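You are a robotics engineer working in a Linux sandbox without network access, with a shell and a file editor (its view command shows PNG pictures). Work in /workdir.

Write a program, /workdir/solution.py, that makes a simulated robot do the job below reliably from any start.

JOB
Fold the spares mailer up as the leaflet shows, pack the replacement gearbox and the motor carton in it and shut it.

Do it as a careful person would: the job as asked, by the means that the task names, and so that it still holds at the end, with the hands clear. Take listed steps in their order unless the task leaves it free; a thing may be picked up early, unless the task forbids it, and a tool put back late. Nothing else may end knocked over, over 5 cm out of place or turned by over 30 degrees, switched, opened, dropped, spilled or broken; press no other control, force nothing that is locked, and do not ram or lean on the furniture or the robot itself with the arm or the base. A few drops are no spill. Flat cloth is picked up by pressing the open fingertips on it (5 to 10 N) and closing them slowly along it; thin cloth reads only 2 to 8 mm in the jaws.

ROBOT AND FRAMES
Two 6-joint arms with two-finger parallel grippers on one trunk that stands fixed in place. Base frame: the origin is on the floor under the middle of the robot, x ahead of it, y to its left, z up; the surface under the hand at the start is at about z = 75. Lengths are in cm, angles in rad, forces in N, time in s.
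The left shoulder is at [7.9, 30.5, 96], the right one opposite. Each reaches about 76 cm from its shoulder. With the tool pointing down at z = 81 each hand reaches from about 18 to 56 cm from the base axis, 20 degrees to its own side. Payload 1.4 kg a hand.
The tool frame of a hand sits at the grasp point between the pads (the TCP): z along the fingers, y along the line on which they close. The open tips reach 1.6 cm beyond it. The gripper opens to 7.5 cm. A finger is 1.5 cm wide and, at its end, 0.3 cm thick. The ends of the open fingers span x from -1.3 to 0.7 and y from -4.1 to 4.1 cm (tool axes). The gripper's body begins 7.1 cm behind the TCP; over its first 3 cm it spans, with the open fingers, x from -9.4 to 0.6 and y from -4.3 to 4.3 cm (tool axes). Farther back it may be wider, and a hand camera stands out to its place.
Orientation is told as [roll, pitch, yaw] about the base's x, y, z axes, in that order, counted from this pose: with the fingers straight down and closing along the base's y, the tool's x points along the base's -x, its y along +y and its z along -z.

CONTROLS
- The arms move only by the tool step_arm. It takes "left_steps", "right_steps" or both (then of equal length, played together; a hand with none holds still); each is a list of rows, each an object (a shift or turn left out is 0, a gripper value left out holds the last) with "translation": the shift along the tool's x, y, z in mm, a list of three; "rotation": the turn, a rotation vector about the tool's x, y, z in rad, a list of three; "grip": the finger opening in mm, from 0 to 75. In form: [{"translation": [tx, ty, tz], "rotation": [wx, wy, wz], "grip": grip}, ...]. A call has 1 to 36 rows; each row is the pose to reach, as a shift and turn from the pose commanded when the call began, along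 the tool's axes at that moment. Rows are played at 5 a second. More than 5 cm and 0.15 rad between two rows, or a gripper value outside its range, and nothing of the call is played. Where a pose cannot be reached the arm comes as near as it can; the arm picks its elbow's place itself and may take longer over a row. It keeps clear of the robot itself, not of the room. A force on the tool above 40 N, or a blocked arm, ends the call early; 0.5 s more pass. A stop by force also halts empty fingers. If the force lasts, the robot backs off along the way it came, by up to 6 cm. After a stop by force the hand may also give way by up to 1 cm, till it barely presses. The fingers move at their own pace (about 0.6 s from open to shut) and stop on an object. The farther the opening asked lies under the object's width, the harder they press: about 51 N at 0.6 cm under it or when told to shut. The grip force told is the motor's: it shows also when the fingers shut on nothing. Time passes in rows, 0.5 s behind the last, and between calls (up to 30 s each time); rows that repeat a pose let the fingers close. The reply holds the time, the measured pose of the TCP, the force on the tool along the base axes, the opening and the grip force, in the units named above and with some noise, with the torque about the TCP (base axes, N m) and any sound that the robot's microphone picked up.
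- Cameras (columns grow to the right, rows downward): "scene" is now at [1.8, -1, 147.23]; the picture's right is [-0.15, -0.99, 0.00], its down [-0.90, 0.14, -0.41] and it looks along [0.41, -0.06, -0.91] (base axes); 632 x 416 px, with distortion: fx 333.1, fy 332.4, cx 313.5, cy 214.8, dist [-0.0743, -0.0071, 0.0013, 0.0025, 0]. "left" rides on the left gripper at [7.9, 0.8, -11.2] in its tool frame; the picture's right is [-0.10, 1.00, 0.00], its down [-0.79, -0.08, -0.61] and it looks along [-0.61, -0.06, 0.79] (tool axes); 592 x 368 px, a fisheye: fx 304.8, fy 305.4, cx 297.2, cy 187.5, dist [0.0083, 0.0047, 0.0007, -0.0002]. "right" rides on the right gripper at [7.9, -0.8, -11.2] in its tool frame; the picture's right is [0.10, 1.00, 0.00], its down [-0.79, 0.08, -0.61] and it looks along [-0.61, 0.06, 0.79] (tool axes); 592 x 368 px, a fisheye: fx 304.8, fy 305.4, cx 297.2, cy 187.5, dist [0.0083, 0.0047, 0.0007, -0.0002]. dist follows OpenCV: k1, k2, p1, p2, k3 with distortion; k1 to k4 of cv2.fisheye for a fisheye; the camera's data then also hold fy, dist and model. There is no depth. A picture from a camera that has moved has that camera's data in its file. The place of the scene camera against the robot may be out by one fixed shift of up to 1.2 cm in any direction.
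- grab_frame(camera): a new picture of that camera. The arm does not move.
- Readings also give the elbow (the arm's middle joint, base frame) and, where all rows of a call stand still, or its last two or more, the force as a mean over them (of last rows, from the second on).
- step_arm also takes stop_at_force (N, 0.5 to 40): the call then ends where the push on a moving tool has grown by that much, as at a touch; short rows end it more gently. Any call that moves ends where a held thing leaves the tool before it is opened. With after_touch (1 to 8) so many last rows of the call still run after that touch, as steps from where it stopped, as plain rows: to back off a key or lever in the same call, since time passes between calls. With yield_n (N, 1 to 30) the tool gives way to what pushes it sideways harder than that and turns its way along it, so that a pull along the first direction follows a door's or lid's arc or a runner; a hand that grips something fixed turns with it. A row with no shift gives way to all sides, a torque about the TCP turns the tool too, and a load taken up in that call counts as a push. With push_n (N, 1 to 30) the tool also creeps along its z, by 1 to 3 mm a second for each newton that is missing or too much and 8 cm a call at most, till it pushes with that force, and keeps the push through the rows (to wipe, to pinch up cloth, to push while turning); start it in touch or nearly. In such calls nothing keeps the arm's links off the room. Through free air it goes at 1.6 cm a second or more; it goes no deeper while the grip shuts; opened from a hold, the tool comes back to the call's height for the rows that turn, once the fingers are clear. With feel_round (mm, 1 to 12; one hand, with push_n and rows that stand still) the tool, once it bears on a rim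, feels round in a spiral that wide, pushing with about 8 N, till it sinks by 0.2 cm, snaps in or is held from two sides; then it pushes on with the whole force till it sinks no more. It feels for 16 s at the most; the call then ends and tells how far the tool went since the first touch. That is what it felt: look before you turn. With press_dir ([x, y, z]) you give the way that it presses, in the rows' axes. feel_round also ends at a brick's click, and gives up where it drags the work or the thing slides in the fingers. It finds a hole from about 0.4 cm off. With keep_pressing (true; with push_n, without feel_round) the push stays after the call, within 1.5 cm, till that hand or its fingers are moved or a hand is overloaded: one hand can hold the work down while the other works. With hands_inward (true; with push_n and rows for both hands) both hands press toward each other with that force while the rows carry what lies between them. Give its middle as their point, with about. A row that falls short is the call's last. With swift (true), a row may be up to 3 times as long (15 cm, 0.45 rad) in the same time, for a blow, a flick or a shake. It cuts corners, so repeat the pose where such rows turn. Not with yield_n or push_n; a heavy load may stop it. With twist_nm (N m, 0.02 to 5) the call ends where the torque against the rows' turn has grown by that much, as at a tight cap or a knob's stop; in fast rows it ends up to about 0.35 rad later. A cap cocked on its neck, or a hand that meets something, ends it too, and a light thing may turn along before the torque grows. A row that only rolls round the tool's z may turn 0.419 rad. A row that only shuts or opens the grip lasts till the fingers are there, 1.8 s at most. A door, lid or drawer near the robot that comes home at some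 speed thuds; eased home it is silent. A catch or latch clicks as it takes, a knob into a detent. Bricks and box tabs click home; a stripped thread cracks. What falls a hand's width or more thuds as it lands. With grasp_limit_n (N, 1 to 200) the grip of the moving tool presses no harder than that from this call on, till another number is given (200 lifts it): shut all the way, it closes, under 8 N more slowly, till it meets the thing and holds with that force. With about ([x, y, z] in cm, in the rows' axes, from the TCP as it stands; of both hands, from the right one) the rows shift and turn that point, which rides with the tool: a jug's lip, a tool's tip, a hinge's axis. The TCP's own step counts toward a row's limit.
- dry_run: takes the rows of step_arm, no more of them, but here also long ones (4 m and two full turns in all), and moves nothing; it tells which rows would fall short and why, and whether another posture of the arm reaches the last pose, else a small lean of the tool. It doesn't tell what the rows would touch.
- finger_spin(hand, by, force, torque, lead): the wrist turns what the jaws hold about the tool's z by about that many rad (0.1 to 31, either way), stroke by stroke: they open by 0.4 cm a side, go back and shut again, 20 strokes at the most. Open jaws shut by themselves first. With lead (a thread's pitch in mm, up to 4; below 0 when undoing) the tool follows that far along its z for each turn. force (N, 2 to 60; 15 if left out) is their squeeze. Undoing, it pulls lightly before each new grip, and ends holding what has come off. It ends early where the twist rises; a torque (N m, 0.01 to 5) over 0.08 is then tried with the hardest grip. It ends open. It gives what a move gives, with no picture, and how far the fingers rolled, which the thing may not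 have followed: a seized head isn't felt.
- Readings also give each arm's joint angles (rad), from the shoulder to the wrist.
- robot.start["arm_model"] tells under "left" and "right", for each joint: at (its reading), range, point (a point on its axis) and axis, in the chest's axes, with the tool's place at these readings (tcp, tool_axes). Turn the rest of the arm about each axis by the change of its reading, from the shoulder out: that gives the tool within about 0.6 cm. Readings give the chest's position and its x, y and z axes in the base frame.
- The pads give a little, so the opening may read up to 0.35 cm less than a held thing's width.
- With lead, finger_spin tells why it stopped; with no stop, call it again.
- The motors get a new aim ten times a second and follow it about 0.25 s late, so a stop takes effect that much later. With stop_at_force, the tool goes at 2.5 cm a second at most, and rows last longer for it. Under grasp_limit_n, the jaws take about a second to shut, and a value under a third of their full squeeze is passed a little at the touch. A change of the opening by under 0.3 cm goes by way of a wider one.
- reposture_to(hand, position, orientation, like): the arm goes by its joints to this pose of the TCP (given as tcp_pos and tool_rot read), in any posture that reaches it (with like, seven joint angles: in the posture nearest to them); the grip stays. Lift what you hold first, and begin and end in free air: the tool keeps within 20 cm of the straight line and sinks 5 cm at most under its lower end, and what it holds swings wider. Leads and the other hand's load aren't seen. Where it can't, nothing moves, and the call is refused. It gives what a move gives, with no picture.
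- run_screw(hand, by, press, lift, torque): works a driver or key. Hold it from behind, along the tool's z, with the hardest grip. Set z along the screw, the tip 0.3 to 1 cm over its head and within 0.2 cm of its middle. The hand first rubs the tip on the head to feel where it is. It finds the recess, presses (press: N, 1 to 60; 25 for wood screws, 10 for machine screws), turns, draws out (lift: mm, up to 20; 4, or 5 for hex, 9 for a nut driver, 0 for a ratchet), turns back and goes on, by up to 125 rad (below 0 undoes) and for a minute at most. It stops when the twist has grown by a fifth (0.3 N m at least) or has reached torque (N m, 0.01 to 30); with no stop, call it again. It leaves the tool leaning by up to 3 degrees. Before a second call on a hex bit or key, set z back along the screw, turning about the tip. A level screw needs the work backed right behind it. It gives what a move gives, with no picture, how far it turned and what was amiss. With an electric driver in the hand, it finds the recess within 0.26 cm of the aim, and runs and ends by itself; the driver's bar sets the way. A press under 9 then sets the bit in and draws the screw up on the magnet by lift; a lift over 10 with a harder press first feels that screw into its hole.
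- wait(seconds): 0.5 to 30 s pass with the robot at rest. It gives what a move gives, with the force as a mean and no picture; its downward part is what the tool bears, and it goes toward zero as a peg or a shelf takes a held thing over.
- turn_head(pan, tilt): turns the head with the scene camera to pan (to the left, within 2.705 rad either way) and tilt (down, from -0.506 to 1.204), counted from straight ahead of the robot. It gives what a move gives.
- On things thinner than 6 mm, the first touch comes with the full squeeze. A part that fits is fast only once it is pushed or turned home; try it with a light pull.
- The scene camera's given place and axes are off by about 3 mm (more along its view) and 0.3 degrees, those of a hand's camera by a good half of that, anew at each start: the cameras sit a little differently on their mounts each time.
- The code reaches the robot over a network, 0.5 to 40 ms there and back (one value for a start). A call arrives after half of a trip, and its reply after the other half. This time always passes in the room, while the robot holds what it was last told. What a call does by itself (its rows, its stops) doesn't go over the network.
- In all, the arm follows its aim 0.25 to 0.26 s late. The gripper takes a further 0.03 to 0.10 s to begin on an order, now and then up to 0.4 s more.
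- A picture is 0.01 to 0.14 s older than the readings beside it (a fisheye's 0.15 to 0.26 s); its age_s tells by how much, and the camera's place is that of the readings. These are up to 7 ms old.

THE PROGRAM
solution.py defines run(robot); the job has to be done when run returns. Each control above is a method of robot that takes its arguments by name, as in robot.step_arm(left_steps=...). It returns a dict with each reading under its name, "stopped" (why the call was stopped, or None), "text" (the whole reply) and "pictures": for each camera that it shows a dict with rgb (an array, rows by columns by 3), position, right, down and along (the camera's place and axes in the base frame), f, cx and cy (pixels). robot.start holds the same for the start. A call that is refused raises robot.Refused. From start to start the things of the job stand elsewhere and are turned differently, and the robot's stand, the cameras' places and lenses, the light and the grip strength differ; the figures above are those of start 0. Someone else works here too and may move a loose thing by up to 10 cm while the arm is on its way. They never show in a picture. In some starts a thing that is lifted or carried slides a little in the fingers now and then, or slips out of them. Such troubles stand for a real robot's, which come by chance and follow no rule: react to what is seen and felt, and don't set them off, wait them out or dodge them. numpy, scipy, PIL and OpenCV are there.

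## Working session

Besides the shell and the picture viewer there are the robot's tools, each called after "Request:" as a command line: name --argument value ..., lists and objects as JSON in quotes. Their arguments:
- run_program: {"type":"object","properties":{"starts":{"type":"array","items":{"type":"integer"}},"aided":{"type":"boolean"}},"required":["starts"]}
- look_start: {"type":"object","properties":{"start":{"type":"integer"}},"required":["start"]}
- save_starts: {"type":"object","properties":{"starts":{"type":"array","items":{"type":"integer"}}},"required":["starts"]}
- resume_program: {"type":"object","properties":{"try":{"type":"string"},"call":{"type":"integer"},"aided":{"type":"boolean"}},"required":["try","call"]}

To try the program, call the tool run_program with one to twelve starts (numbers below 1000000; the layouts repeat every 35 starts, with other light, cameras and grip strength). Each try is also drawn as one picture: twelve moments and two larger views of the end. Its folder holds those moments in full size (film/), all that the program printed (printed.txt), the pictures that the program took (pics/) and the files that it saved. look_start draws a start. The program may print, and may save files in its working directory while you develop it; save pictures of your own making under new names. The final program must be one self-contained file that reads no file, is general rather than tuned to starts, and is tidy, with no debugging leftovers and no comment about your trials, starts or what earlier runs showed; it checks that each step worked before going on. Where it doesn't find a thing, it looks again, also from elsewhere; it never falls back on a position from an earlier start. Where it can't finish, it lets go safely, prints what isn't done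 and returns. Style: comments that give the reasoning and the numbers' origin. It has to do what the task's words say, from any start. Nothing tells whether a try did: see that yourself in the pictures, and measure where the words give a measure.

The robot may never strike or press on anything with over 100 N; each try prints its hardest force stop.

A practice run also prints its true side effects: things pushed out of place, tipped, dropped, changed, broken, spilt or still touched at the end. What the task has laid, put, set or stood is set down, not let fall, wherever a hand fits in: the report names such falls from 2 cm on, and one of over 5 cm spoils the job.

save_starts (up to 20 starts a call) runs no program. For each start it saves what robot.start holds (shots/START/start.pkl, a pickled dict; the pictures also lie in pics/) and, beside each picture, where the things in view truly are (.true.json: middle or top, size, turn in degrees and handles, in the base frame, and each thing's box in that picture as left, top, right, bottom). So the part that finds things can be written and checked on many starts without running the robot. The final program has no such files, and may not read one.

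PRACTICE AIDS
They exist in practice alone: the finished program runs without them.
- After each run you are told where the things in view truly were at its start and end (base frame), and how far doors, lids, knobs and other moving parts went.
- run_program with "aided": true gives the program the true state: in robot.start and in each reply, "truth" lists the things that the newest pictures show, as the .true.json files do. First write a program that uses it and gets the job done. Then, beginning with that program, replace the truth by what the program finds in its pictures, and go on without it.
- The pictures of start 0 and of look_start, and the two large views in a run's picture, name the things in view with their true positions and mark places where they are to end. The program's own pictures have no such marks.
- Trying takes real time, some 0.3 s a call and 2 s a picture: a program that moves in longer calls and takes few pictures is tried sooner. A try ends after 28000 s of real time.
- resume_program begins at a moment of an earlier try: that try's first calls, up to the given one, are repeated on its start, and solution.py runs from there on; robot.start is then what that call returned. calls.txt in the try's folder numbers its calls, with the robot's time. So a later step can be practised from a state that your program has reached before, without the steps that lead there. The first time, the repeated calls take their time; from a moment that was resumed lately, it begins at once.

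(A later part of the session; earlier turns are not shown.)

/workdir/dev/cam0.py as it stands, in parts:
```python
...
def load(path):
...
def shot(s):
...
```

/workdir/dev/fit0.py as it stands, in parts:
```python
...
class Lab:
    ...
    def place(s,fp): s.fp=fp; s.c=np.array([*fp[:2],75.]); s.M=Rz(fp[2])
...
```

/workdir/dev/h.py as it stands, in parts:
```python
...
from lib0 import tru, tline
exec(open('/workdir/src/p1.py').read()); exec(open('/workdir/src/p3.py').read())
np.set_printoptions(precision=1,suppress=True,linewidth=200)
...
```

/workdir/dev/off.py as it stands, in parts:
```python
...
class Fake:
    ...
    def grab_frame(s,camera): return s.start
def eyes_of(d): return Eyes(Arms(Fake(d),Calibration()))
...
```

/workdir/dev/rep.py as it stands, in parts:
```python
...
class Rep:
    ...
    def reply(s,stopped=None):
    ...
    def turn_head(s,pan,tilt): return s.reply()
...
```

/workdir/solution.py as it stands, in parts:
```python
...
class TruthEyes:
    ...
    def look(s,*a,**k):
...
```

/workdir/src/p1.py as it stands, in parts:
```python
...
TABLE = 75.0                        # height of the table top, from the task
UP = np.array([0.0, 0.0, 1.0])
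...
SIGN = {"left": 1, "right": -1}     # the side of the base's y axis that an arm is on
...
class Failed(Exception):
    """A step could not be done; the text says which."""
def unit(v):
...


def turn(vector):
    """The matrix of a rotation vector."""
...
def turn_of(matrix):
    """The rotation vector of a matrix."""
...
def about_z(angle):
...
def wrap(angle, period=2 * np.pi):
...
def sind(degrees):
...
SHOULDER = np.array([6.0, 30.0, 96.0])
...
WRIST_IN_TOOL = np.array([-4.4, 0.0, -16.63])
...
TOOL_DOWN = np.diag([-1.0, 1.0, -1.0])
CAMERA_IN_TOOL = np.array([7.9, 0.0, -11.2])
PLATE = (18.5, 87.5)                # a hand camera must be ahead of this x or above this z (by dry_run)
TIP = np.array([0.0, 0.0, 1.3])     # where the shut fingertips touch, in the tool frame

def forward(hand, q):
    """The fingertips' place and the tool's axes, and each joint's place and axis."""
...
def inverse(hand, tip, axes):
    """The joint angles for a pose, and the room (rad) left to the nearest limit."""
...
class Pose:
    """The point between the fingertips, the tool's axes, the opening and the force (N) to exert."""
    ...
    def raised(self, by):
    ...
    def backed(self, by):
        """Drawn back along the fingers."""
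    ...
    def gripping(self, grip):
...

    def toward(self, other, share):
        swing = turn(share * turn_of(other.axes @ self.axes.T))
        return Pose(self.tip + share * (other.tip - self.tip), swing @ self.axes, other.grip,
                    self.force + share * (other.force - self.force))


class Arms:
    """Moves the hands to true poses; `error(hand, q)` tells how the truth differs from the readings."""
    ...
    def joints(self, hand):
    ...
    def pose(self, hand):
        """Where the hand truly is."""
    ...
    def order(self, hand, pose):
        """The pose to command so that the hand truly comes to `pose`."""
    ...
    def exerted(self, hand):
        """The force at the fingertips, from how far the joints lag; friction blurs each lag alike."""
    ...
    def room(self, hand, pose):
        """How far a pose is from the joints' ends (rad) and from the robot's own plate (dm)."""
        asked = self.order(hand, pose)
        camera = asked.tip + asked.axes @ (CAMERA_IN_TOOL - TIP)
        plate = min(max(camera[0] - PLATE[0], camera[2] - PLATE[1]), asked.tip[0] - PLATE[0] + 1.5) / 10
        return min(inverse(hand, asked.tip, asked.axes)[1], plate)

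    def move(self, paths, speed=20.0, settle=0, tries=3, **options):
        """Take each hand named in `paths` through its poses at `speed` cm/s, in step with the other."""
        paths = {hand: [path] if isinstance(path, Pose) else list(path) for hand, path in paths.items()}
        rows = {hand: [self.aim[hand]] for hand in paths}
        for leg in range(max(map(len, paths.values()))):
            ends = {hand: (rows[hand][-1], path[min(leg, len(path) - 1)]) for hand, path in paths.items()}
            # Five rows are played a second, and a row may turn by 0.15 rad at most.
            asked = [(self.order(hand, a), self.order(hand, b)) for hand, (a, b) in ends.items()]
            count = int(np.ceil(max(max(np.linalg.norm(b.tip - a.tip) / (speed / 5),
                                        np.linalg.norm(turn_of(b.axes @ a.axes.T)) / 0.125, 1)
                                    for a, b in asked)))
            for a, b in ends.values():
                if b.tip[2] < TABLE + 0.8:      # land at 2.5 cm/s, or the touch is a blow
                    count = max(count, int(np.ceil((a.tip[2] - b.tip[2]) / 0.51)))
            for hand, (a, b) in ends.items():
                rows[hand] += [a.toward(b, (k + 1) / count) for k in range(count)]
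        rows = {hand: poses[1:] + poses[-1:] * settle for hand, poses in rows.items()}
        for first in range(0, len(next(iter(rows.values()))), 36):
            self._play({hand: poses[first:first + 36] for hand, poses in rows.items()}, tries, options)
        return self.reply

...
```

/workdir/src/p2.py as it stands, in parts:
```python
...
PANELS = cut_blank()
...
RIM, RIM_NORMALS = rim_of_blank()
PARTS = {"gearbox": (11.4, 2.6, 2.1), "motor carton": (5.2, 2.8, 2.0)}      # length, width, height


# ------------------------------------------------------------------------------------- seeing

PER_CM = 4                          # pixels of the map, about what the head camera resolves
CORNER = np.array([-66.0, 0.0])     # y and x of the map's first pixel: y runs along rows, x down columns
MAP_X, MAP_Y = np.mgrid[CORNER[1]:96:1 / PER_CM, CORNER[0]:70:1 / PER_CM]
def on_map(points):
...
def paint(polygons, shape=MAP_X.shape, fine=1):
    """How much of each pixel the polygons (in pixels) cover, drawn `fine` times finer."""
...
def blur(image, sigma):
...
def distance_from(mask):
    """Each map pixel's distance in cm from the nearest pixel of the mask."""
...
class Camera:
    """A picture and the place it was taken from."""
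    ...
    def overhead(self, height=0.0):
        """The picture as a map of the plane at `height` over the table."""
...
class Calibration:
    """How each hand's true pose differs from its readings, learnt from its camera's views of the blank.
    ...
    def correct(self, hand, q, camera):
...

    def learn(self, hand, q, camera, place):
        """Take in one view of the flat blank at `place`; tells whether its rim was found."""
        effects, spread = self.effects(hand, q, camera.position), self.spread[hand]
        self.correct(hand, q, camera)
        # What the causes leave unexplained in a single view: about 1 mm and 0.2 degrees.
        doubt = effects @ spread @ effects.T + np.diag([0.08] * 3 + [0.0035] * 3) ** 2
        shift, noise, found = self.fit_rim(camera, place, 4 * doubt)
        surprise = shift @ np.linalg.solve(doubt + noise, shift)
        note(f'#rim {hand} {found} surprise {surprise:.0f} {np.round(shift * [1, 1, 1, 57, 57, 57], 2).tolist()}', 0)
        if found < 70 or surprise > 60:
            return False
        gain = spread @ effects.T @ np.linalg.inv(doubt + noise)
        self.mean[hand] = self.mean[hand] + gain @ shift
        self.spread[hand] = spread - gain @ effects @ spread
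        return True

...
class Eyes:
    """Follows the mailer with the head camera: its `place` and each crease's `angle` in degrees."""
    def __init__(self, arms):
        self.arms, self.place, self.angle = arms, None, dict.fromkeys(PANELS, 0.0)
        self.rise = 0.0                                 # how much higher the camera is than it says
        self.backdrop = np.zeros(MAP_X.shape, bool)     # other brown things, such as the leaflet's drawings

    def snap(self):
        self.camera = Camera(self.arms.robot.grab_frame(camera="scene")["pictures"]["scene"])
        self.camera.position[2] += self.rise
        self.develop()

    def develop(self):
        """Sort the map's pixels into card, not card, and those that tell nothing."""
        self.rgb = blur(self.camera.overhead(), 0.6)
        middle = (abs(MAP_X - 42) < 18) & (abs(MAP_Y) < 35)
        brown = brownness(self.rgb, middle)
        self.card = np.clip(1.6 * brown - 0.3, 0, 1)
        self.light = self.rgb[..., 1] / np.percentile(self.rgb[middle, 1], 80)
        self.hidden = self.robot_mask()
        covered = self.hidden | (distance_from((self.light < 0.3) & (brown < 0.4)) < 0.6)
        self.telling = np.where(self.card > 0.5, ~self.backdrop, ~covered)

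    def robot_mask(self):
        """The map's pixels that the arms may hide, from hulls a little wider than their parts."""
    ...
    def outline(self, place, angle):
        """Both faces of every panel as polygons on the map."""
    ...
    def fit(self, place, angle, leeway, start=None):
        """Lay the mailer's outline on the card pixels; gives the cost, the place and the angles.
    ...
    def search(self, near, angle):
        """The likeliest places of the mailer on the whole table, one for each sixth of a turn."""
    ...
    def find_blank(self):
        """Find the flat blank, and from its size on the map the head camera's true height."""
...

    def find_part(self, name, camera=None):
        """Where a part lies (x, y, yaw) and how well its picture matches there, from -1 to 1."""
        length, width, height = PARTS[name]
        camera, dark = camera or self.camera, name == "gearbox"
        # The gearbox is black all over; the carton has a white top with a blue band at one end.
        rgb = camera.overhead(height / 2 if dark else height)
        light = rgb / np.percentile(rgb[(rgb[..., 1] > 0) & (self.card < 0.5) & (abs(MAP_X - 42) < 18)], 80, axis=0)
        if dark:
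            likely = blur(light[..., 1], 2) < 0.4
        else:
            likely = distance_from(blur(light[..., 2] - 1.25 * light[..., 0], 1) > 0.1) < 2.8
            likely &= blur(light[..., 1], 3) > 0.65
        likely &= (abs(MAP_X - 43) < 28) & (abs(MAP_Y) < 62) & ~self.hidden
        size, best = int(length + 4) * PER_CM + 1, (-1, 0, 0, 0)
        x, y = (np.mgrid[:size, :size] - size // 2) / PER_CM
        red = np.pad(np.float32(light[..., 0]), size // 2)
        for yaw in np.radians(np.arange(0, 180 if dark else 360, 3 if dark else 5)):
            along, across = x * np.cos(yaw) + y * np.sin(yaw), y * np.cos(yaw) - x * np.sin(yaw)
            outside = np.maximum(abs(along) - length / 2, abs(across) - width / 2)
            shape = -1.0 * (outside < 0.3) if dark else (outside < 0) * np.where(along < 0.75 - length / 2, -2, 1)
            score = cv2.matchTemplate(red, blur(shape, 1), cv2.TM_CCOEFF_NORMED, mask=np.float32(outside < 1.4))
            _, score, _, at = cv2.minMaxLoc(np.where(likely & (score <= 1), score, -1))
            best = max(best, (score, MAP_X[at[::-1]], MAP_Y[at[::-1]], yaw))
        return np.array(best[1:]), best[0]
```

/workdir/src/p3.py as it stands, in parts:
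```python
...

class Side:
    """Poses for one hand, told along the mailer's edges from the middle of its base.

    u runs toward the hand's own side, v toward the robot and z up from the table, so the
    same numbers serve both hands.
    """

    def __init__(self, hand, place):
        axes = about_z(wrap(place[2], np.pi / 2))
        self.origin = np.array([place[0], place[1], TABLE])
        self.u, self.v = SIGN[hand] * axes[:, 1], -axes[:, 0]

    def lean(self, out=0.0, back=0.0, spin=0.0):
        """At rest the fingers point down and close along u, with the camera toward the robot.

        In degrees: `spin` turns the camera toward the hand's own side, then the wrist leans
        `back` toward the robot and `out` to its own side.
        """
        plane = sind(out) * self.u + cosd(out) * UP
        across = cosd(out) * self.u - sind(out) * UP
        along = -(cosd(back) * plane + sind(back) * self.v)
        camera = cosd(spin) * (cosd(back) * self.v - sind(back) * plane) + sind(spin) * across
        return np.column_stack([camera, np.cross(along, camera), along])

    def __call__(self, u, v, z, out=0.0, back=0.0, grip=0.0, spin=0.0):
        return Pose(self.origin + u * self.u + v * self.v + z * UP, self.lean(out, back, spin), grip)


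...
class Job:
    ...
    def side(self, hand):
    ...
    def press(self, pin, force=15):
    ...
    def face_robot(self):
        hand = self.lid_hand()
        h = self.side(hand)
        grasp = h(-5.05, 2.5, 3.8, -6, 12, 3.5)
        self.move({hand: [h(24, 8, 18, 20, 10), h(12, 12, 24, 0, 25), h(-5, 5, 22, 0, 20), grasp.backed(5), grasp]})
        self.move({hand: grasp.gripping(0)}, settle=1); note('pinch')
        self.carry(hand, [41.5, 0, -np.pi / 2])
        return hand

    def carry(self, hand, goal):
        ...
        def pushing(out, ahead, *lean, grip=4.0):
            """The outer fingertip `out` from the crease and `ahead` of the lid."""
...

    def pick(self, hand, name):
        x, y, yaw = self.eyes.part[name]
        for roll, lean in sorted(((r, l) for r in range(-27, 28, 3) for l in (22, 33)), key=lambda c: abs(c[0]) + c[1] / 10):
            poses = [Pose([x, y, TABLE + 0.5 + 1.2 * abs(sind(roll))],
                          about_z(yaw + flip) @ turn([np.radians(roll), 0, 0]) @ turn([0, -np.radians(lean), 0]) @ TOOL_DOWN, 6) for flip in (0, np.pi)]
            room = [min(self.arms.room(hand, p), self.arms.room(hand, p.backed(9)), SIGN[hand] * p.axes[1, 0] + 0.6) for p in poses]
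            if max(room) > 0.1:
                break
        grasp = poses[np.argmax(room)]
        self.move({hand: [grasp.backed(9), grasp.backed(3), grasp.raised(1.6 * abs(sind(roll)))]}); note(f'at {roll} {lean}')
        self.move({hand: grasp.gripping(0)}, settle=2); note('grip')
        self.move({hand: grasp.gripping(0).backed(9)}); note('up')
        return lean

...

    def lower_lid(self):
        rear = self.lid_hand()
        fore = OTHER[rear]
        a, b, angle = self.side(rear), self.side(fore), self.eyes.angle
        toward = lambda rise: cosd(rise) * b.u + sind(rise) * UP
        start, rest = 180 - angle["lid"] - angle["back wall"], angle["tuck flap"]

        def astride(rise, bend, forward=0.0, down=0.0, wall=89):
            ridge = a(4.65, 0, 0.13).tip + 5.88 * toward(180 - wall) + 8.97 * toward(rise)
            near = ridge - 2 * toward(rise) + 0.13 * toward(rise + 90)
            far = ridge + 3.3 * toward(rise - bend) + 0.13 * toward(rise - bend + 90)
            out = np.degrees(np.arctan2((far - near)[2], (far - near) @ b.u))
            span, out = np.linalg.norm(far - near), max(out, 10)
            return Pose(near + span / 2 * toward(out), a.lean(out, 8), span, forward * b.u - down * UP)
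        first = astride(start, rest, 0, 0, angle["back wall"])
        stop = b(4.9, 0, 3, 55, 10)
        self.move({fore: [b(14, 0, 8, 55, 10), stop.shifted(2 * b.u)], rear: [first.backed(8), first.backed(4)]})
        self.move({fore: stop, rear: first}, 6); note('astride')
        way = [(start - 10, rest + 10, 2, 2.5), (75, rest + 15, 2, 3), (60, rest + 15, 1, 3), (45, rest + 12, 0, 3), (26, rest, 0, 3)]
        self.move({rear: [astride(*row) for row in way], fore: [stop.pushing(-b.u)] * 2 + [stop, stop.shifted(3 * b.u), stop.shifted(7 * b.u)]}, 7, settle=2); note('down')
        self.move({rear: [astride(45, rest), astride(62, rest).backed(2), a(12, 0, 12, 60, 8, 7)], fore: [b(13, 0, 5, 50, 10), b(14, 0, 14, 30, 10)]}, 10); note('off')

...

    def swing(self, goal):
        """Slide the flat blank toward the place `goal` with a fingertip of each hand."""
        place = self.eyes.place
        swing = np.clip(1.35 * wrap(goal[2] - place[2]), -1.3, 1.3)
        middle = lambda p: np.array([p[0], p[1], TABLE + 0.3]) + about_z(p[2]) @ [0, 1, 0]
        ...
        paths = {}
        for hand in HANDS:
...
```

View /workdir/tmp/m2.png

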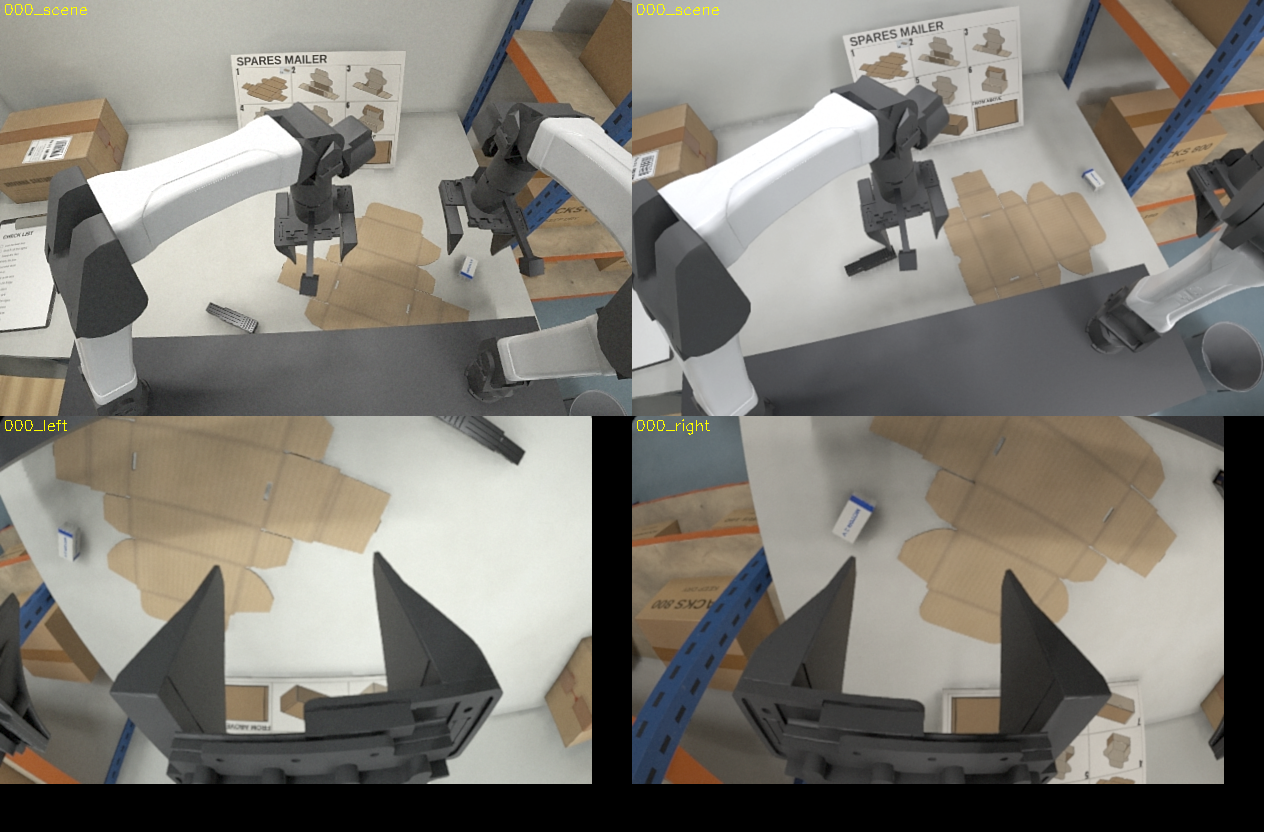

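```bash
cd /workdir && cp -r src tmp/src_v5 && python3 - <<'E'
import re
p=open('src/p1.py').read()
old=p[p.index('        asked = self.order(hand, pose)\n        camera = asked.tip'):p.index('    def move(self, paths')]
new='''        asked = self.order(hand, pose)
        x, _, z = asked.bulk().T
        plate = min(np.maximum(x - PLATE[0], z - PLATE[1]).min(), asked.tip[0] - PLATE[0] + 1.5) / 10
        return min(inverse(hand, asked.tip, asked.axes)[1], plate)

    def sweep(self, hand, pose):
        """A way through free air on which each joint turns steadily, so that none meets its end."""
        ends = self.aim[hand], pose
        first, last = (inverse(hand, asked.tip, asked.axes)[0] for asked in (self.order(hand, end) for end in ends))
        path = []
        for share in (0.2, 0.4, 0.6, 0.8):
            q = first + share * (last - first)
            (tip, axes, _, _), off = forward(hand, q), self.error(hand, q)
            height = ends[0].toward(pose, share).tip[2]
            path.append(Pose([*(tip + off[:3])[:2], height], turn(off[3:]) @ axes, pose.grip))
        return path + [pose]

'''
p=p.replace(old,new)
p=p.replace('''CAMERA_IN_TOOL = np.array([7.9, 0.0, -11.2])
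PLATE = (18.5, 87.5)                # a hand camera must be ahead of this x or above this z (by dry_run)
''','''BULK = np.array([(7.9, 0, -11.2), (-8, 3, -8.5), (-8, -3, -8.5), WRIST_IN_TOOL])    # camera, body's corners, wrist
PLATE = (18.5, 87.5)                # these must be ahead of this x or above this z (found by dry_run)
''')
p=p.replace('''    def toward(self, other, share):''','''    def bulk(self):
        return self.tip + (BULK - TIP) @ self.axes.T

    def toward(self, other, share):''')
open('src/p1.py','w').write(p)

p=open('src/p2.py').read()
p=p[:p.index('    def find_part(self')]
p=p.replace('''        self.hidden = self.robot_mask()
''','''        self.hidden = self.robot_mask() | (MAP_X < PLATE[0] + 2)
''')
p=p.replace('''        self.telling = np.where(self.card > 0.5, ~self.backdrop, ~covered)''','''        self.telling = np.where(self.card > 0.5, ~self.backdrop & (MAP_X > PLATE[0]), ~covered)''')
p=p.replace('''    def learn(self, hand, q, camera, place):
        """Take in one view of the flat blank at `place`; tells whether its rim was found."""''','''    def learn(self, hand, q, camera, place, scatter):
        """Take in one view of the flat blank at `place`; tells whether its rim was found."""''')
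p=p.replace("np.diag([0.08] * 3 + [0.0035] * 3) ** 2","(scatter * np.diag([0.08] * 3 + [0.0035] * 3)) ** 2")
p=p.replace('''PARTS = {"gearbox": (11.4, 2.6, 2.1), "motor carton": (5.2, 2.8, 2.0)}      # length, width, height
''','''PARTS = {"gearbox": (11.4, 2.6, 2.1), "motor carton": (5.2, 2.8, 2.0)}      # length, width, height


def footprint(name, place):
    corners = np.array([(1, 1, 0), (1, -1, 0), (-1, -1, 0), (-1, 1, 0)]) * PARTS[name] / 2
    return corners @ about_z(place[2]).T + [place[0], place[1], TABLE]
''')
p+='''    def find_part(self, name, camera=None, near=None):
        """Where a part lies (x, y, yaw), or None: in the head's last picture, or `near` a place in a hand's."""
        length, width, height = PARTS[name]
        dark = name == "gearbox"        # it is black all over; the carton is white with a blue band at one end
        rgb = (camera or self.camera).overhead(height / 2 if dark else height)
        if near is None:
            region = (MAP_X < 72) & (abs(MAP_Y) < 62) & ~self.hidden
        else:
            region = np.hypot(MAP_X - near[0], MAP_Y - near[1]) < 12
        light = rgb / (np.percentile(rgb[region], 85, axis=0) + 1)
        if dark:
            region &= blur(light[..., 1], 2) < blur(light[..., 1], 12) - 0.3
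        else:
            region &= distance_from(blur(light[..., 2] - 1.25 * light[..., 0], 1) > 0.1) < 2.8
            region &= blur(light[..., 1], 3) > 0.65
        half = int(length / 2 + 2) * PER_CM
        yaws = np.radians(np.arange(0, 180 if dark else 360, 3))[:, None, None]
        x, y = np.mgrid[-half:half + 1, -half:half + 1] / PER_CM
        along, across = x * np.cos(yaws) + y * np.sin(yaws), y * np.cos(yaws) - x * np.sin(yaws)
        outside = np.maximum(abs(along) - length / 2, abs(across) - width / 2)
        shapes = -1.0 * (outside < 0.3) if dark else (outside < 0) * np.where(along < 0.75 - length / 2, -2, 1)
        # The correlation of the red channel with each turned shape, over the shape and a margin round it.
        masks = np.float32(outside < 1.4).reshape(len(yaws), -1)
        shapes = np.array([blur(shape, 1).ravel() for shape in shapes])
        shapes = unit(masks * (shapes - ((shapes * masks).sum(1) / masks.sum(1))[:, None]))
        patches = np.lib.stride_tricks.sliding_window_view(np.pad(np.float32(light[..., 0]), half), x.shape)
        patches = patches[region].reshape(-1, x.size)
        scores = patches @ shapes.T / np.sqrt(patches ** 2 @ masks.T - (patches @ masks.T) ** 2 / masks.sum(1) + 0.1)
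        note(f'#{name} score {scores.max(initial=0):.2f} of {len(scores)}', 0)
        if scores.max(initial=0) < (0.7 if dark else 0.54):
            return None
        pixel, yaw = np.unravel_index(scores.argmax(), scores.shape)
        return np.array([MAP_X[region][pixel], MAP_Y[region][pixel], yaws.flat[yaw]])

    def free_table(self, parts):
        """The map's pixels where the table holds nothing but the blank and the parts at the given places."""
        plain = (abs(self.light - blur(self.light, 4)) < 0.07) & (self.light > 0.5) & (self.card < 0.5)
        edge = MAP_X[(plain[:, abs(MAP_Y[0]) < 36].mean(1) > 0.25).argmax(), 0]
        ours = self.outline(self.place, self.angle) + [on_map(footprint(*part)) for part in parts.items()]
        free = (plain | (distance_from(paint(ours) > 0) < 2.5)) & (MAP_X >= edge)
        # Narrow gaps are cut off: through them the table's colour runs on into the leaflet's.
        patches = cv2.connectedComponents(np.uint8(distance_from(~free) > 2))[1]
        column, row = np.int32(on_map(self.place))
        return distance_from(patches == patches[row, column]) < 2
'''
open('src/p2.py','w').write(p)
E
cat > tmp/a.py <<'E'
exec(open('dev/off.py').read())
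def note(n,l=1): print(n,end=' ')
# calibration test on the old records
for s in (24,25):
    rec=pickle.load(open(f'runs/007_start{s}/rec.pkl','rb')); C=Calibration()
    for e in rec:
        if e['tag'][0]!='p': continue
        h=e['h']; q=np.delete(e['r'][h+'_joint angles'],2); t=time.time(); print(C.learn(h,q,Camera(e['pic']),e['fp'],1),round(time.time()-t,2))
for s in range(0,35,2):
    d,T=shot(s); E=eyes_of(d); E.snap(); t=time.time()
    for n,k in (('gearbox','replacement gearbox'),('motor carton',)*2):
        p=E.find_part(n); print(None if p is None else (p[:2]-T[k]['centre'][:2],round(wrap(np.degrees(p[2])-T[k]['yaw'],180))),end=' ')
    print(s,round(time.time()-t,1))
E
python3 tmp/a.py
```

```text
#rim left 283 surprise 2 [-0.2, -0.12, 0.12, -0.2, 2.41, 2.0] True 0.04
#rim right 208 surprise 7 [1.05, -0.46, -0.19, -1.36, 4.45, -0.44] True 0.04
#rim left 212 surprise 2 [-0.09, 0.12, -0.12, 0.16, -0.33, 0.14] True 0.04
#rim right 231 surprise 3 [-0.17, -0.01, -0.35, -0.36, 0.24, -0.07] True 0.04
#rim left 215 surprise 1 [-0.13, -0.09, 0.11, -0.05, -0.01, 0.12] True 0.04
#rim right 205 surprise 6 [0.06, 0.32, 0.13, -0.02, 0.04, 0.37] True 0.04
#rim left 204 surprise 0 [0.05, 0.02, -0.01, -0.03, 0.16, -0.08] True 0.04
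#rim right 227 surprise 1 [-0.05, -0.01, 0.09, -0.01, -0.02, -0.16] True 0.04
#rim left 302 surprise 2 [0.04, -0.13, 0.01, -0.05, -0.11, -0.18] True 0.04
#rim right 256 surprise 6 [0.23, 0.02, -0.13, -0.07, -0.19, -0.4] True 0.04
#rim left 256 surprise 1 [-0.13, 0.04, -0.0, 0.24, 0.1, -0.01] True 0.04
#rim right 255 surprise 4 [0.15, 0.17, 0.07, 0.24, -0.29, 0.1] True 0.04
#rim left 202 surprise 1 [-0.11, -0.0, 0.0, -0.14, -0.04, 0.01] True 0.04
#rim right 166 surprise 1 [0.03, -0.06, 0.06, -0.06, 0.14, -0.16] True 0.04
#rim left 195 surprise 6 [-0.15, -0.16, -0.04, 0.17, 0.0, -0.34] True 0.04
#rim right 210 surprise 6 [-0.14, -0.07, -0.16, 0.16, -0.61, -0.22] True 0.04
#rim left 289 surprise 2 [0.06, -0.1, 0.03, 0.07, 0.11, 0.01] True 0.04
#rim right 208 surprise 3 [-0.03, 0.09, 0.04, -0.22, 0.25, 0.24] True 0.04
#rim left 283 surprise 1 [-0.02, -0.19, 0.06, 0.95, 0.98, -0.1] True 0.04
#rim right 229 surprise 1 [0.03, -0.03, 0.25, -1.1, -0.61, 1.21] True 0.04
#rim left 234 surprise 1 [0.04, 0.12, -0.03, 0.24, 0.05, -0.21] True 0.04
#rim right 258 surprise 1 [0.04, 0.02, 0.1, -0.16, -0.19, -0.04] True 0.04
#rim left 243 surprise 3 [-0.13, 0.26, -0.02, 0.16, 0.19, -0.01] True 0.04
#rim right 239 surprise 2 [-0.08, 0.1, 0.02, -0.2, -0.22, 0.27] True 0.04
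#rim left 219 surprise 0 [0.04, 0.04, -0.08, 0.07, 0.22, -0.11] True 0.04
#rim right 251 surprise 1 [-0.03, -0.09, 0.01, 0.05, -0.14, -0.13] True 0.04
#rim left 289 surprise 3 [-0.0, -0.12, -0.02, 0.08, -0.11, -0.29] True 0.03
#rim right 267 surprise 4 [0.07, 0.0, -0.03, -0.45, 0.03, 0.24] True 0.04
#rim left 258 surprise 1 [-0.01, -0.04, -0.02, 0.1, -0.09, 0.21] True 0.04
#rim right 285 surprise 2 [-0.03, 0.13, -0.04, -0.11, 0.0, 0.26] True 0.04
#rim left 224 surprise 2 [-0.1, 0.09, 0.0, -0.04, 0.02, 0.11] True 0.04
#rim right 191 surprise 1 [-0.1, -0.01, -0.01, 0.01, 0.04, -0.18] True 0.04
#rim left 219 surprise 5 [-0.08, -0.08, -0.11, 0.02, -0.06, -0.42] True 0.04
#rim right 212 surprise 2 [0.05, -0.06, -0.08, 0.2, -0.21, -0.05] True 0.04
#rim left 289 surprise 2 [-0.0, -0.11, 0.02, 0.03, 0.09, -0.07] True 0.04
#rim right 229 surprise 2 [-0.06, 0.08, -0.05, -0.11, -0.05, 0.15] True 0.04
#gearbox score 0.92 of 672 (array([ 0.05, -0.3 ]), 0) #motor carton score 0.76 of 446 (array([-0.1, -0.6]), 3) 0 0.1
#gearbox score 0.52 of 108 None #motor carton score 0.81 of 1365 (array([0.95, 1.25]), -2) 2 0.0
#gearbox score 0.53 of 110 None #motor carton score 0.73 of 1505 (array([1. , 0.5]), 0) 4 0.0
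#gearbox score 0.92 of 1016 (array([ 0.  , -0.15]), 0) #motor carton score 0.52 of 368 None 6 0.0
#gearbox score 0.00 of 0 None #motor carton score 0.78 of 156 (array([ 0.85, -0.65]), 1) 8 0.0
#gearbox score 0.88 of 496 (array([2.3 , 0.25]), 1) #motor carton score 0.69 of 1168 (array([ 1.6 , -0.15]), -2) 10 0.0
#gearbox score 0.94 of 361 (array([0.05, 0.55]), -2) #motor carton score 0.79 of 188 (array([0.4, 1.1]), 1) 12 0.0
#gearbox score 0.83 of 518 (array([0.3, 0.8]), 0) #motor carton score 0.73 of 1333 (array([0.4, 0.7]), 2) 14 0.0
#gearbox score 0.91 of 497 (array([0.8 , 1.65]), -1) #motor carton score 0.75 of 291 (array([0.5 , 1.15]), 2) 16 0.0
#gearbox score 0.37 of 62 None #motor carton score 0.75 of 557 (array([0.7 , 1.05]), -2) 18 0.0
#gearbox score 0.46 of 32 None #motor carton score 0.52 of 265 None 20 0.0
#gearbox score 0.89 of 672 (array([0.7 , 0.05]), -3) #motor carton score 0.75 of 1573 (array([ 0.65, -0.45]), 1) 22 0.0
#gearbox score 0.92 of 625 (array([-0.05,  1.1 ]), 1) #motor carton score 0.85 of 1267 (array([-0.25,  1.35]), -3) 24 0.0
#gearbox score 0.45 of 20 None #motor carton score 0.73 of 877 (array([0.8 , 0.35]), -6) 26 0.0
#gearbox score 0.95 of 627 (array([0.2, 0.3]), 0) #motor carton score 0.57 of 113 (array([ -2.65, -12.85]), -32) 28 0.0
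#gearbox score 0.95 of 666 (array([-0.65,  0.95]), -2) #motor carton score 0.87 of 1696 (array([-0.75,  0.8 ]), 0) 30 0.1
#gearbox score 0.89 of 346 (array([-0.9,  0. ]), 1) #motor carton score 0.81 of 1386 (array([-0.85,  0.4 ]), 3) 32 0.0
#gearbox score 0.91 of 586 (array([0.15, 0.8 ]), 2) #motor carton score 0.75 of 540 (array([0.25, 0.15]), -1) 34 0.0
```

```bash
cd /workdir && python3 - <<'E'
p=open('src/p3.py').read()
p=p[:p.index('    def swing(self, goal):')]
a,b=p.index('    def pick(self, hand, name):'),p.index('    def lower_lid(self):')
p=p[:a]+'''    def locate(self, name):
        """Where a part lies on the table, or None; the hands must be out of the head camera's way."""
        for pan in (0, 0.45, -0.45):
            self.eyes.snap(pan)
            place = self.eyes.find_part(name)
            if place is not None:
                return place
        return None

    def grasp_for(self, place, box=None):
        """The hand, the pose and its lean to grip a part across its width, clear of a `box` standing there."""
        options = [(abs(roll) + abs(lean - 22) / 10 + 30 * (SIGN[hand] * place[1] < 0), hand, roll, lean, flip)
                   for hand in HANDS for roll in range(-33, 34, 3) for lean in (22, 33) for flip in (0, np.pi)]
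        fitting = []
        for cost, hand, roll, lean, flip in sorted(options):
            if fitting and cost > min(fitting)[0]:
                break
            axes = Rotation.from_euler("ZXY", [place[2] + flip, np.radians(roll), -np.radians(lean)]).as_matrix()
            grasp = Pose([place[0], place[1], TABLE + 0.5 + 1.2 * abs(sind(roll))], axes @ TOOL_DOWN, 6.5)
            room = min(self.arms.room(hand, pose) for pose in (grasp, grasp.backed(8)))
            if room > 0.06 and (box is None or np.linalg.norm(grasp.backed(8).bulk()[:, :2] - box[:2], axis=1).min() > 17):
                fitting.append((cost + 20 * max(0.3 - room, 0), len(fitting), hand, grasp, lean))
        if not fitting:
            raise Failed("a part lies out of reach")
        return min(fitting)[2:]

    def holds_part(self, hand):
        return 1.6 < self.arms.width(hand) < 3.2

    def pick(self, name, place, box=None):
        """Lift a part from about `place`; gives the hand and its lean, or None if the part isn't held."""
        hand, grasp, lean = self.grasp_for(place, box)
        for _ in range(3):
            # A last look from close by is more exact, and shows if someone has moved the part.
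            self.move({hand: self.arms.sweep(hand, grasp.backed(8))}, settle=2)
            seen = self.eyes.find_part(name, self.eyes.from_hand(hand), place); note(f'over {name} {place} {seen} lean {lean}')
            if seen is None or self.grasp_for(seen, box)[0] != hand:
                break
            moved, place = np.linalg.norm(seen[:2] - place[:2]), seen
            before, (_, grasp, lean) = grasp, self.grasp_for(place, box)
            if moved < 2.5 and np.linalg.norm(turn_of(grasp.axes @ before.axes.T)) < 0.5:
                self.move({hand: [grasp.backed(4), grasp.raised(1.8 * abs(grasp.axes[2, 1]))]}, 10)
                self.move({hand: grasp.gripping(0)}, settle=2); note('grip')
                if self.holds_part(hand):
                    self.move({hand: grasp.gripping(0).backed(5)}, settle=1); note('up')
                if self.holds_part(hand):
                    return hand, lean
                self.move({hand: [self.arms.aim[hand].gripping(6.5)] * 3 + [grasp.backed(8)]})
                break
        self.park(hand)
        return None

    def set_aside(self, name, place, room):
        """Move a part to the nearest spot where it has `room` (cm to the nearest thing, on the map)."""
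        length, width, _ = PARTS[name]
        room = cv2.erode(room, np.ones((int(length * PER_CM), 1), np.uint8))
        reach = np.hypot(MAP_X - SHOULDER[0], abs(MAP_Y) - SHOULDER[1])
        cost = np.hypot(MAP_X - place[0], MAP_Y - place[1]) / 5 + (reach - 48).clip(0) - 8 * room.clip(0, width / 2 + 3)
        cost[(MAP_X < 35) | (MAP_Y * place[1] < 0) | (abs(MAP_Y) > 48) | (reach > 55)] = np.inf
        spot = np.array([MAP_X.flat[cost.argmin()], MAP_Y.flat[cost.argmin()], TABLE + 0.55]); note(f'aside {spot}')
        picked = self.pick(name, place)
        if picked:
            hand, lean = picked
            down = Pose(spot, turn([0, -np.radians(lean), 0]) @ TOOL_DOWN)
            self.move({hand: self.arms.sweep(hand, down.backed(4))})
            if self.holds_part(hand):
                self.move({hand: [down.backed(1), down]}, 10); note('down')
                self.move({hand: down.gripping(6)}, settle=1)
            self.move({hand: self.arms.aim[hand].gripping(6).backed(7)})
            self.park(hand)

    def pack(self, name, v, back):
        hand, out = self.pick(name, self.locate(name), self.eyes.place)
        w = self.side(hand)
        down = w(0, v, 0.9, out, back, 0, 90)
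        self.move({hand: self.arms.sweep(hand, w(22, 8, 10, out, back, 0, 90)) + [w(0, 8, 10, out, back, 0, 90), w(0, v + 1, 8.5, out, back, 0, 90)]}); note('over')
        self.move({hand: [w(0, v, 3.5, out, back, 0, 90), down]}, 8, settle=1); note('in')
        self.move({hand: down.gripping(3.5)}, settle=1); note('open')
        self.move({hand: [w(0, v, 3.5, out, back, 3.5, 90), w(0, v + 1, 8.5, out, back, 3.5, 90), w(0, 8, 10, out, back, 3.5, 90), w(22, 6, 12, out, 10, 0, 45)]}); note('out')

'''+p[b:]
p+='''    def park(self, *hands):
        """Take the hands out of the head camera's view of the table."""
        self.move({hand: self.arms.sweep(hand, Pose([27, 44 * SIGN[hand], TABLE + 20], TOOL_DOWN, 7.5))
                   for hand in hands or HANDS}, 24)

    def calibrate(self, views, scatter):
        """Learn the arms' errors from the hands' views of the flat blank."""
        for _ in range(3):
            place, seen = self.eyes.place, []
            middle = [np.clip(place[0], 38, 43), 0, 0]
            for u, v, z, out, back, spin in views:
                self.move({hand: Side(hand, middle)(u, v, z, out, back, 7.5, spin) for hand in HANDS}, settle=2)
                seen += [(hand, self.arms.joints(hand), self.eyes.grab(hand)) for hand in HANDS]
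            self.park()
            self.eyes.look()
            if np.linalg.norm((self.eyes.place - place) * [1, 1, 20]) < 0.5:       # nobody has moved the blank
                taught = [view[0] for view in seen if self.arms.error.learn(*view, place, scatter)]
                if min(map(taught.count, HANDS)) >= len(views) / 2:
                    return
        raise Failed("the hands' cameras don't find the blank's edges")

    def clear_table(self):
        """Choose where the long walls are folded, and move the parts out of the way; gives that place."""
        for _ in range(7):
            self.eyes.look()
            parts = {name: self.locate(name) for name in PARTS}
            for name, place in parts.items():
                if place is None:
                    raise Failed(f"the {name} is not to be seen")
            start, free = self.eyes.place, self.eyes.free_table(parts)
            depth = MAP_X[free[:, abs(MAP_Y[0]) < 10].mean(1) > 0.7, 0]
            station = np.array([max(np.clip(depth[-1] - 24.5, 33.5, FACING[0]), depth[0] + 6), 0,
                                start[2] - wrap(start[2], np.pi)])
            # The blank sweeps the table as it is turned, and the hands come in low from both sides.
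            swept = [p for k in np.linspace(0, 1, 7) for p in self.eyes.outline(start + k * (station - start), {})]
            busy = distance_from(paint(swept) > 0) < 1.5
            busy |= np.hypot(MAP_X - np.clip(MAP_X, station[0], FACING[0]), MAP_Y) < 23
            busy |= (MAP_X > station[0] - 6) & (MAP_X < FACING[0] + 7) & (abs(MAP_Y - 3 * np.cos(station[2])) < 37)
            in_way = [name for name in PARTS if busy[paint([on_map(footprint(name, parts[name]))]) > 0].any()]; note(f'station {station} depth {depth[[0, -1]]} {parts} {in_way}'); sketch(free, busy)
            if not in_way:
                return station
            self.set_aside(in_way[0], parts[in_way[0]], distance_from(busy | ~free))
        raise Failed("the parts could not be moved out of the way")

    def slide_blank(self, goal):
        """Slide the flat blank toward the place `goal` with a fingertip of each hand."""
        place = self.eyes.place
        # The fingertips slip on the card, so they go further round than it should.
        end = np.array([goal[0], goal[1], place[2] + np.clip(1.25 * (goal[2] - place[2]), -1.2, 1.2)])
        spots = np.mgrid[-18:19:2, -8:23:2, :1].reshape(3, -1).T
        nearest = np.linalg.norm(spots[:, None] - RIM, axis=2).argmin(1)
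        spots = spots[((RIM[nearest] - spots) * RIM_NORMALS[nearest]).sum(1) > 1.6]
        tracks = np.array([spots @ about_z(p[2]).T + [p[0], p[1], TABLE + 0.3] for p in np.linspace(place, end, 5)])
        # The pair of spots must stay side by side, within easy reach, and over the table.
        awkward = {hand: (np.linalg.norm(tracks[..., :2] - SHOULDER[:2] * [1, SIGN[hand]], axis=2).max(0) - 46).clip(0)
                   + 2 * (np.maximum(np.linspace(place[0], end[0], 5)[:, None] - 5, 27) - tracks[..., 0]).max(0).clip(0) for hand in HANDS}
        apart = (tracks[:, :, None, 1] - tracks[:, None, :, 1]).min(0)
        off_middle = np.linalg.norm((spots[:, None] + spots) / 2 - [0, 4, 0], axis=2)
        cost = awkward["left"][:, None] + awkward["right"] + 9 * (15 - apart).clip(0) - 0.3 * apart.clip(0, 22) + 0.2 * off_middle
        paths = {}
        for hand, spot in zip(HANDS, np.unravel_index(cost.argmin(), cost.shape)):
            bearing = np.arctan2(*(tracks[2, spot] - SHOULDER * [1, SIGN[hand], 1])[1::-1])
            for lean in (5, -12, 12, 19, 26, 33):
                axes = about_z(bearing) @ turn([0, -np.radians(lean), 0]) @ about_z(-bearing) @ TOOL_DOWN
                paths[hand] = [Pose(tip, axes) for tip in tracks[:, spot]]
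                if min(self.arms.room(hand, p) for pose in paths[hand] for p in (pose.pushing(-8 * UP), pose.raised(5))) > 0.1:
                    break
            note(f'#{hand} lean {lean} spot {spots[spot]}', 0)
        self.move({hand: [path[0].raised(5)] + self.press(path[0], 8) for hand, path in paths.items()}); note('slide')
        self.move({hand: [b.pushing(3.5 * unit(b.tip - a.tip) - 8 * UP) for a, b in zip(path, path[1:])] for hand, path in paths.items()}, 5); note('slid')
        self.move({hand: [self.bearing(hand, -2 * UP), self.bearing(hand, 0 * UP).raised(5)] for hand in HANDS})
        self.park()
        self.eyes.look()

    def prepare(self):
        self.park()
        self.eyes.find_blank()
        self.calibrate([(24, 4, 18, 0, 0, 70), (20, 0, 13, 20, 15, 45), (17, 3, 12, 10, 0, 95)], 3)
        station = self.clear_table()
        for _ in range(8):
            if np.all(abs(self.eyes.place - station) < [1.5, 2.5, 0.1]):
                break
            self.slide_blank(station)
        else:
            raise Failed("the blank could not be slid into place")
        self.calibrate([(23, 1, 6, 0, 0, 15), (11, 2, 6, 0, 25, 0), (11, 3, 6, 35, 5, 85), (12, 0, 6, 30, 38, 0),
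                        (14, -5, 6, 45, 25, 0), (12, 2, 6, 58, 10, 0)], 1)
'''
p=p.replace('''class Side:''','''FACING = np.array([41.5, 0, -np.pi / 2])    # front wall to the robot: both arms reach all of the box here


class Side:''',1).replace('self.carry(hand, [41.5, 0, -np.pi / 2])','self.carry(hand, FACING)')
open('src/p3.py','w').write(p)

p=open('src/p2.py').read()
a,b=p.index('    def snap(self):'),p.index('    def develop(self):')
p=p[:a]+'''    def grab(self, camera):
        return Camera(self.arms.robot.grab_frame(camera=camera)["pictures"][camera])

    def from_hand(self, hand):
        camera = self.grab(hand)
        self.arms.error.correct(hand, self.arms.joints(hand), camera)
        return camera

    def snap(self, pan=0):
        if pan != self.pan:
            self.arms.reply, self.pan = self.arms.robot.turn_head(pan=pan, tilt=1.06), pan
        self.camera = self.grab("scene")
        self.camera.position[2] += self.rise
        self.develop()

'''+p[b:]
p=p.replace('''        self.rise = 0.0                                 #''','''        self.pan, self.rise = None, 0.0                 #''')
p=p.replace('''    def find_part(self''','''    def look(self):
        self.snap()
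        cost, place, angle = self.fit(self.place, self.angle, {})
        if cost > 20:
            cost, place, angle = min((self.fit(place, self.angle, {}) for place in [place] + self.search(self.place, self.angle)[:2]),
                                     key=lambda fit: fit[0])
        place[2] = self.place[2] + wrap(place[2] - self.place[2])
        self.cost, self.place, self.angle = cost, place, angle

    def find_part(self''')
open('src/p2.py','w').write(p)
E
cat > dev/spy.py <<'E'


# ================= DEV =================
import pickle, traceback
np.set_printoptions(precision=1,suppress=True,linewidth=250)
SH={'front wall':'F','back wall':'B','lid':'LID','tuck flap':'T','left front ear':'lfe','right front ear':'rfe','left back ear':'lbe','right back ear':'rbe','left outer wall':'lo','right outer wall':'ro','left wall top':'lt','right wall top':'rt','left inner wall':'li','right inner wall':'ri','left wing':'lw','right wing':'rw'}
_T={}; _REC=[]; J=None
def tru(r):
    t=r.get('truth',[]); t=t['things'] if isinstance(t,dict) else t
    _T.update({x['name'].replace('lid wing','wing'):x for x in t}); return _T
def true_state():
    m=_T.get('spares mailer')
    if not m: return None,None
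    return np.array([*m['centre'][:2],np.radians(m['yaw'])]),{k:_T.get('spares mailer '+k,{}).get('now',0) for k in PANELS}
def tline():
    m=_T.get('spares mailer')
    return '' if not m else f"M{m['centre']} {m['yaw']} tilt{m['tilt']} "+' '.join(f"{SH[k]}={v:.0f}" for k,v in true_state()[1].items() if abs(v)>=1.5)
_out=open('log.txt','w')
def say(*a): print(*a,file=_out,flush=True)
def extra(r): return [l for l in r['text'].split('\n') if not l.startswith(('t:','left_','right_','left j','right j','chest','head','stops so'))]
def note(n,level=1):
    if level==0: return say(n)
    r=J.arms.reply; o=''
    for h in HANDS:
        s=J.side(h); A=np.array([s.u,s.v,UP]); o+=f" {h[0].upper()}{A@(J.arms.pose(h).tip-s.origin)}F{A@J.arms.exerted(h)}w{J.arms.width(h):.2f}"
    say(f"{'#' if level>1 else ''}{r['t']} {n}:{o} |",tline())
class Spy:
    def __init__(s,r): s.r=r; s.start=r.start; s.Refused=r.Refused; tru(r.start); s.n=0; s.parts={}
    def __getattr__(s,n):
        def f(**k):
            s.n+=1; r=getattr(s.r,n)(**k); tru(r)
            if n in ('step_arm','reposture_to','wait') and extra(r): say('   !',r['t'],extra(r))
            for p in ('replacement gearbox','motor carton'):
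                if n=='grab_frame' and p in _T and np.abs(np.array(_T[p]['centre'])-s.parts.get(p,0)).max()>.5:
                    s.parts[p]=_T[p]['centre']; say('   @',p,_T[p]['centre'],_T[p]['yaw'],_T[p]['tilt'])
            return r
        return f
def sketch(free,busy):
    im=J.eyes.rgb[...,::-1].copy(); im[~free]*=[.6,.6,1]; im[busy]*=[1,.7,.7]; cv2.imwrite(f'map{J.arms.robot.n:03d}.png',np.uint8(im[::-1,::-1]))
def snapshot():
    A,E=J.arms,J.eyes; pk=lambda d:{h:(p.tip,p.axes,p.grip,p.force) for h,p in d.items()}
    return dict(n=A.robot.n,reply={k:v for k,v in A.reply.items() if k not in('pictures','truth')},sent=pk(A.sent),aim=pk(A.aim),mean=dict(A.error.mean),place=E.place.copy(),angle=dict(E.angle),rise=E.rise,backdrop=np.packbits(E.backdrop),true=true_state())
USE_TRUTH=False; _off=[np.zeros(3)]
_look=Eyes.look
def _look1(s,*a,**k):
    before=s.place.copy(),dict(s.angle); out=_look(s,*a,**k); p,an=true_state(); t=''
    if p is not None:
        d=s.place-p; d[2]=wrap(d[2]); t=f'err {d[:2]} {np.degrees(d[2]):.1f}'
        if USE_TRUTH: s.place=p+_off[0]*[1,1,0]; s.angle=an
        elif max(map(abs,an.values()))<2: _off[0]=d
    say(f"{s.arms.reply['t']} look {s.arms.robot.n} cost {s.cost:.0f} at {s.place[:2]} {np.degrees(s.place[2]):.0f} {t} "+' '.join(f"{SH[k]}:{v:.0f}"+(f"({an[k]:.0f})" if an and abs(an[k]-v)>3 else '') for k,v in s.angle.items() if abs(v-before[1][k])>3 or (an and abs(an[k]-v)>3)))
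    _REC.append(dict(snapshot(),before=before,args=(a,k))); pickle.dump(_REC,open('rec.pkl','wb')); return out
Eyes.look=_look1
def setup(robot):
    global J
    a=Arms(Spy(robot),Calibration()); J=Job(a,Eyes(a)); return J
E
cat > dev/mk3.sh <<'E'
#!/bin/bash
cd /workdir; cat src/p1.py src/p2.py src/p3.py dev/spy.py "$@" > solution.py; python3 -m py_compile solution.py; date
E
chmod +x dev/mk3.sh
cat > dev/e21.py <<'E'
def run(robot):
    J=setup(robot)
    try: J.prepare()
    except Exception as e: say(traceback.format_exc()[-600:])
E
dev/mk3.sh dev/e21.py
cat > tmp/a.py <<'E'
exec(open('dev/off.py').read())
for s in range(35):
    d,T=shot(s); E=eyes_of(d); J=Job(E.arms,E); o=''
    for k in ('replacement gearbox','motor carton'):
        p=[*T[k]['centre'][:2],np.radians(T[k]['yaw'])]; t=time.time()
        try: h,g,l=J.grasp_for(p); o+=f'{h} {l} roll {np.degrees(np.arcsin(g.axes[2,1])):.0f} room {J.arms.room(h,g):.2f} path {min(J.arms.room(h,q) for q in J.arms.sweep(h,g.backed(8))):.2f}| '
        except Failed: o+='FAIL | '
    print(s,o)
for cx in (38,43):
  print([round(J.arms.room('left',Side('left',[cx,0,0])(u,v,z,o,b,7.5,sp)),2) for u,v,z,o,b,sp in [(24, 4, 18, 0, 0, 70), (20, 0, 13, 20, 15, 45), (17, 3, 12, 10, 0, 95),(23, 1, 6, 0, 0, 15), (11, 2, 6, 0, 25, 0), (11, 3, 6, 35, 5, 85), (12, 0, 6, 30, 38, 0),(14, -5, 6, 45, 25, 0), (12, 2, 6, 58, 10, 0)]])
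E
python3 tmp/a.py | sed 's/np.float64//g'
```

```text
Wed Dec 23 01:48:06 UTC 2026
0 left 22 roll 0 room 0.84 path 0.38| right 22 roll 0 room 0.41 path 0.33| 
1 left 22 roll 0 room 0.67 path 0.34| right 22 roll 0 room 0.85 path 0.39| 
2 left 22 roll -0 room 0.97 path 0.39| right 22 roll 0 room 1.20 path 0.38| 
3 left 33 roll -3 room 0.10 path 0.18| right 22 roll 0 room 0.60 path 0.30| 
4 left 22 roll -0 room 0.70 path 0.38| right 22 roll 0 room 0.72 path 0.43| 
5 left 22 roll 0 room 1.13 path 0.28| right 22 roll 0 room 0.38 path 0.31| 
6 left 22 roll 0 room 0.43 path 0.27| right 22 roll 0 room 0.46 path 0.35| 
7 left 22 roll 0 room 0.28 path 0.40| right 22 roll 0 room 0.48 path 0.40| 
8 left 22 roll 0 room 0.67 path 0.40| right 22 roll -15 room 0.06 path 0.17| 
9 left 22 roll 0 room 0.84 path 0.30| right 22 roll 0 room 0.78 path 0.43| 
10 left 22 roll 0 room 0.62 path 0.37| right 22 roll 9 room 0.12 path 0.12| 
11 left 22 roll 0 room 1.20 path 0.43| right 33 roll 0 room 0.63 path 0.46| 
12 left 22 roll 0 room 0.48 path 0.35| right 22 roll 0 room 0.32 path 0.40| 
13 left 22 roll 0 room 0.28 path 0.40| FAIL | 
14 left 22 roll -0 room 0.95 path 0.44| right 22 roll -0 room 0.76 path 0.23| 
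15 left 22 roll 0 room 0.58 path 0.35| right 22 roll 0 room 0.53 path 0.18| 
16 left 22 roll -0 room 1.19 path 0.45| right 22 roll -0 room 0.22 path 0.40| 
17 left 22 roll 0 room 0.63 path 0.37| right 22 roll 0 room 0.59 path 0.37| 
18 left 22 roll 0 room 0.49 path 0.26| right 22 roll 0 room 0.57 path 0.40| 
19 left 22 roll 0 room 0.96 path 0.34| right 22 roll 0 room 1.23 path 0.30| 
20 left 22 roll 0 room 1.21 path 0.41| right 22 roll 0 room 1.15 path 0.42| 
21 left 22 roll 0 room 1.03 path 0.24| right 22 roll 0 room 0.91 path 0.35| 
22 left 22 roll 0 room 0.67 path 0.33| right 22 roll 0 room 0.79 path 0.39| 
23 left 33 roll -3 room 0.08 path 0.26| right 22 roll 0 room 0.17 path 0.40| 
24 left 22 roll 3 room 0.30 path 0.18| right 22 roll 0 room 1.15 path 0.30| 
25 left 22 roll 0 room 1.00 path 0.40| right 33 roll 0 room 0.43 path 0.33| 
26 left 22 roll 0 room 0.53 path 0.40| right 22 roll -0 room 0.42 path 0.29| 
27 left 22 roll 0 room 0.84 path 0.34| right 22 roll 0 room 1.14 path 0.36| 
28 left 22 roll 0 room 1.21 path 0.44| right 22 roll 0 room 1.14 path 0.30| 
29 left 22 roll -0 room 0.83 path 0.36| right 22 roll 0 room 0.46 path 0.26| 
30 left 22 roll 0 room 0.81 path 0.20| right 22 roll 0 room 0.46 path 0.36| 
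31 left 22 roll 0 room 1.07 path 0.36| right 22 roll 0 room 0.91 path 0.40| 
32 left 22 roll -0 room 0.63 path 0.24| right 22 roll -0 room 0.98 path 0.41| 
33 left 22 roll -0 room 0.83 path 0.35| right 22 roll 0 room 0.21 path 0.32| 
34 left 22 roll -0 room 1.10 path 0.44| right 22 roll 0 room 0.37 path 0.39| 
[(0.35), (0.92), (0.65), (0.74), (0.51), (0.79), (0.44), (0.79), (0.58)]
[(0.31), (0.87), (0.58), (0.64), (1.01), (1.01), (0.64), (0.89), (0.57)]
```

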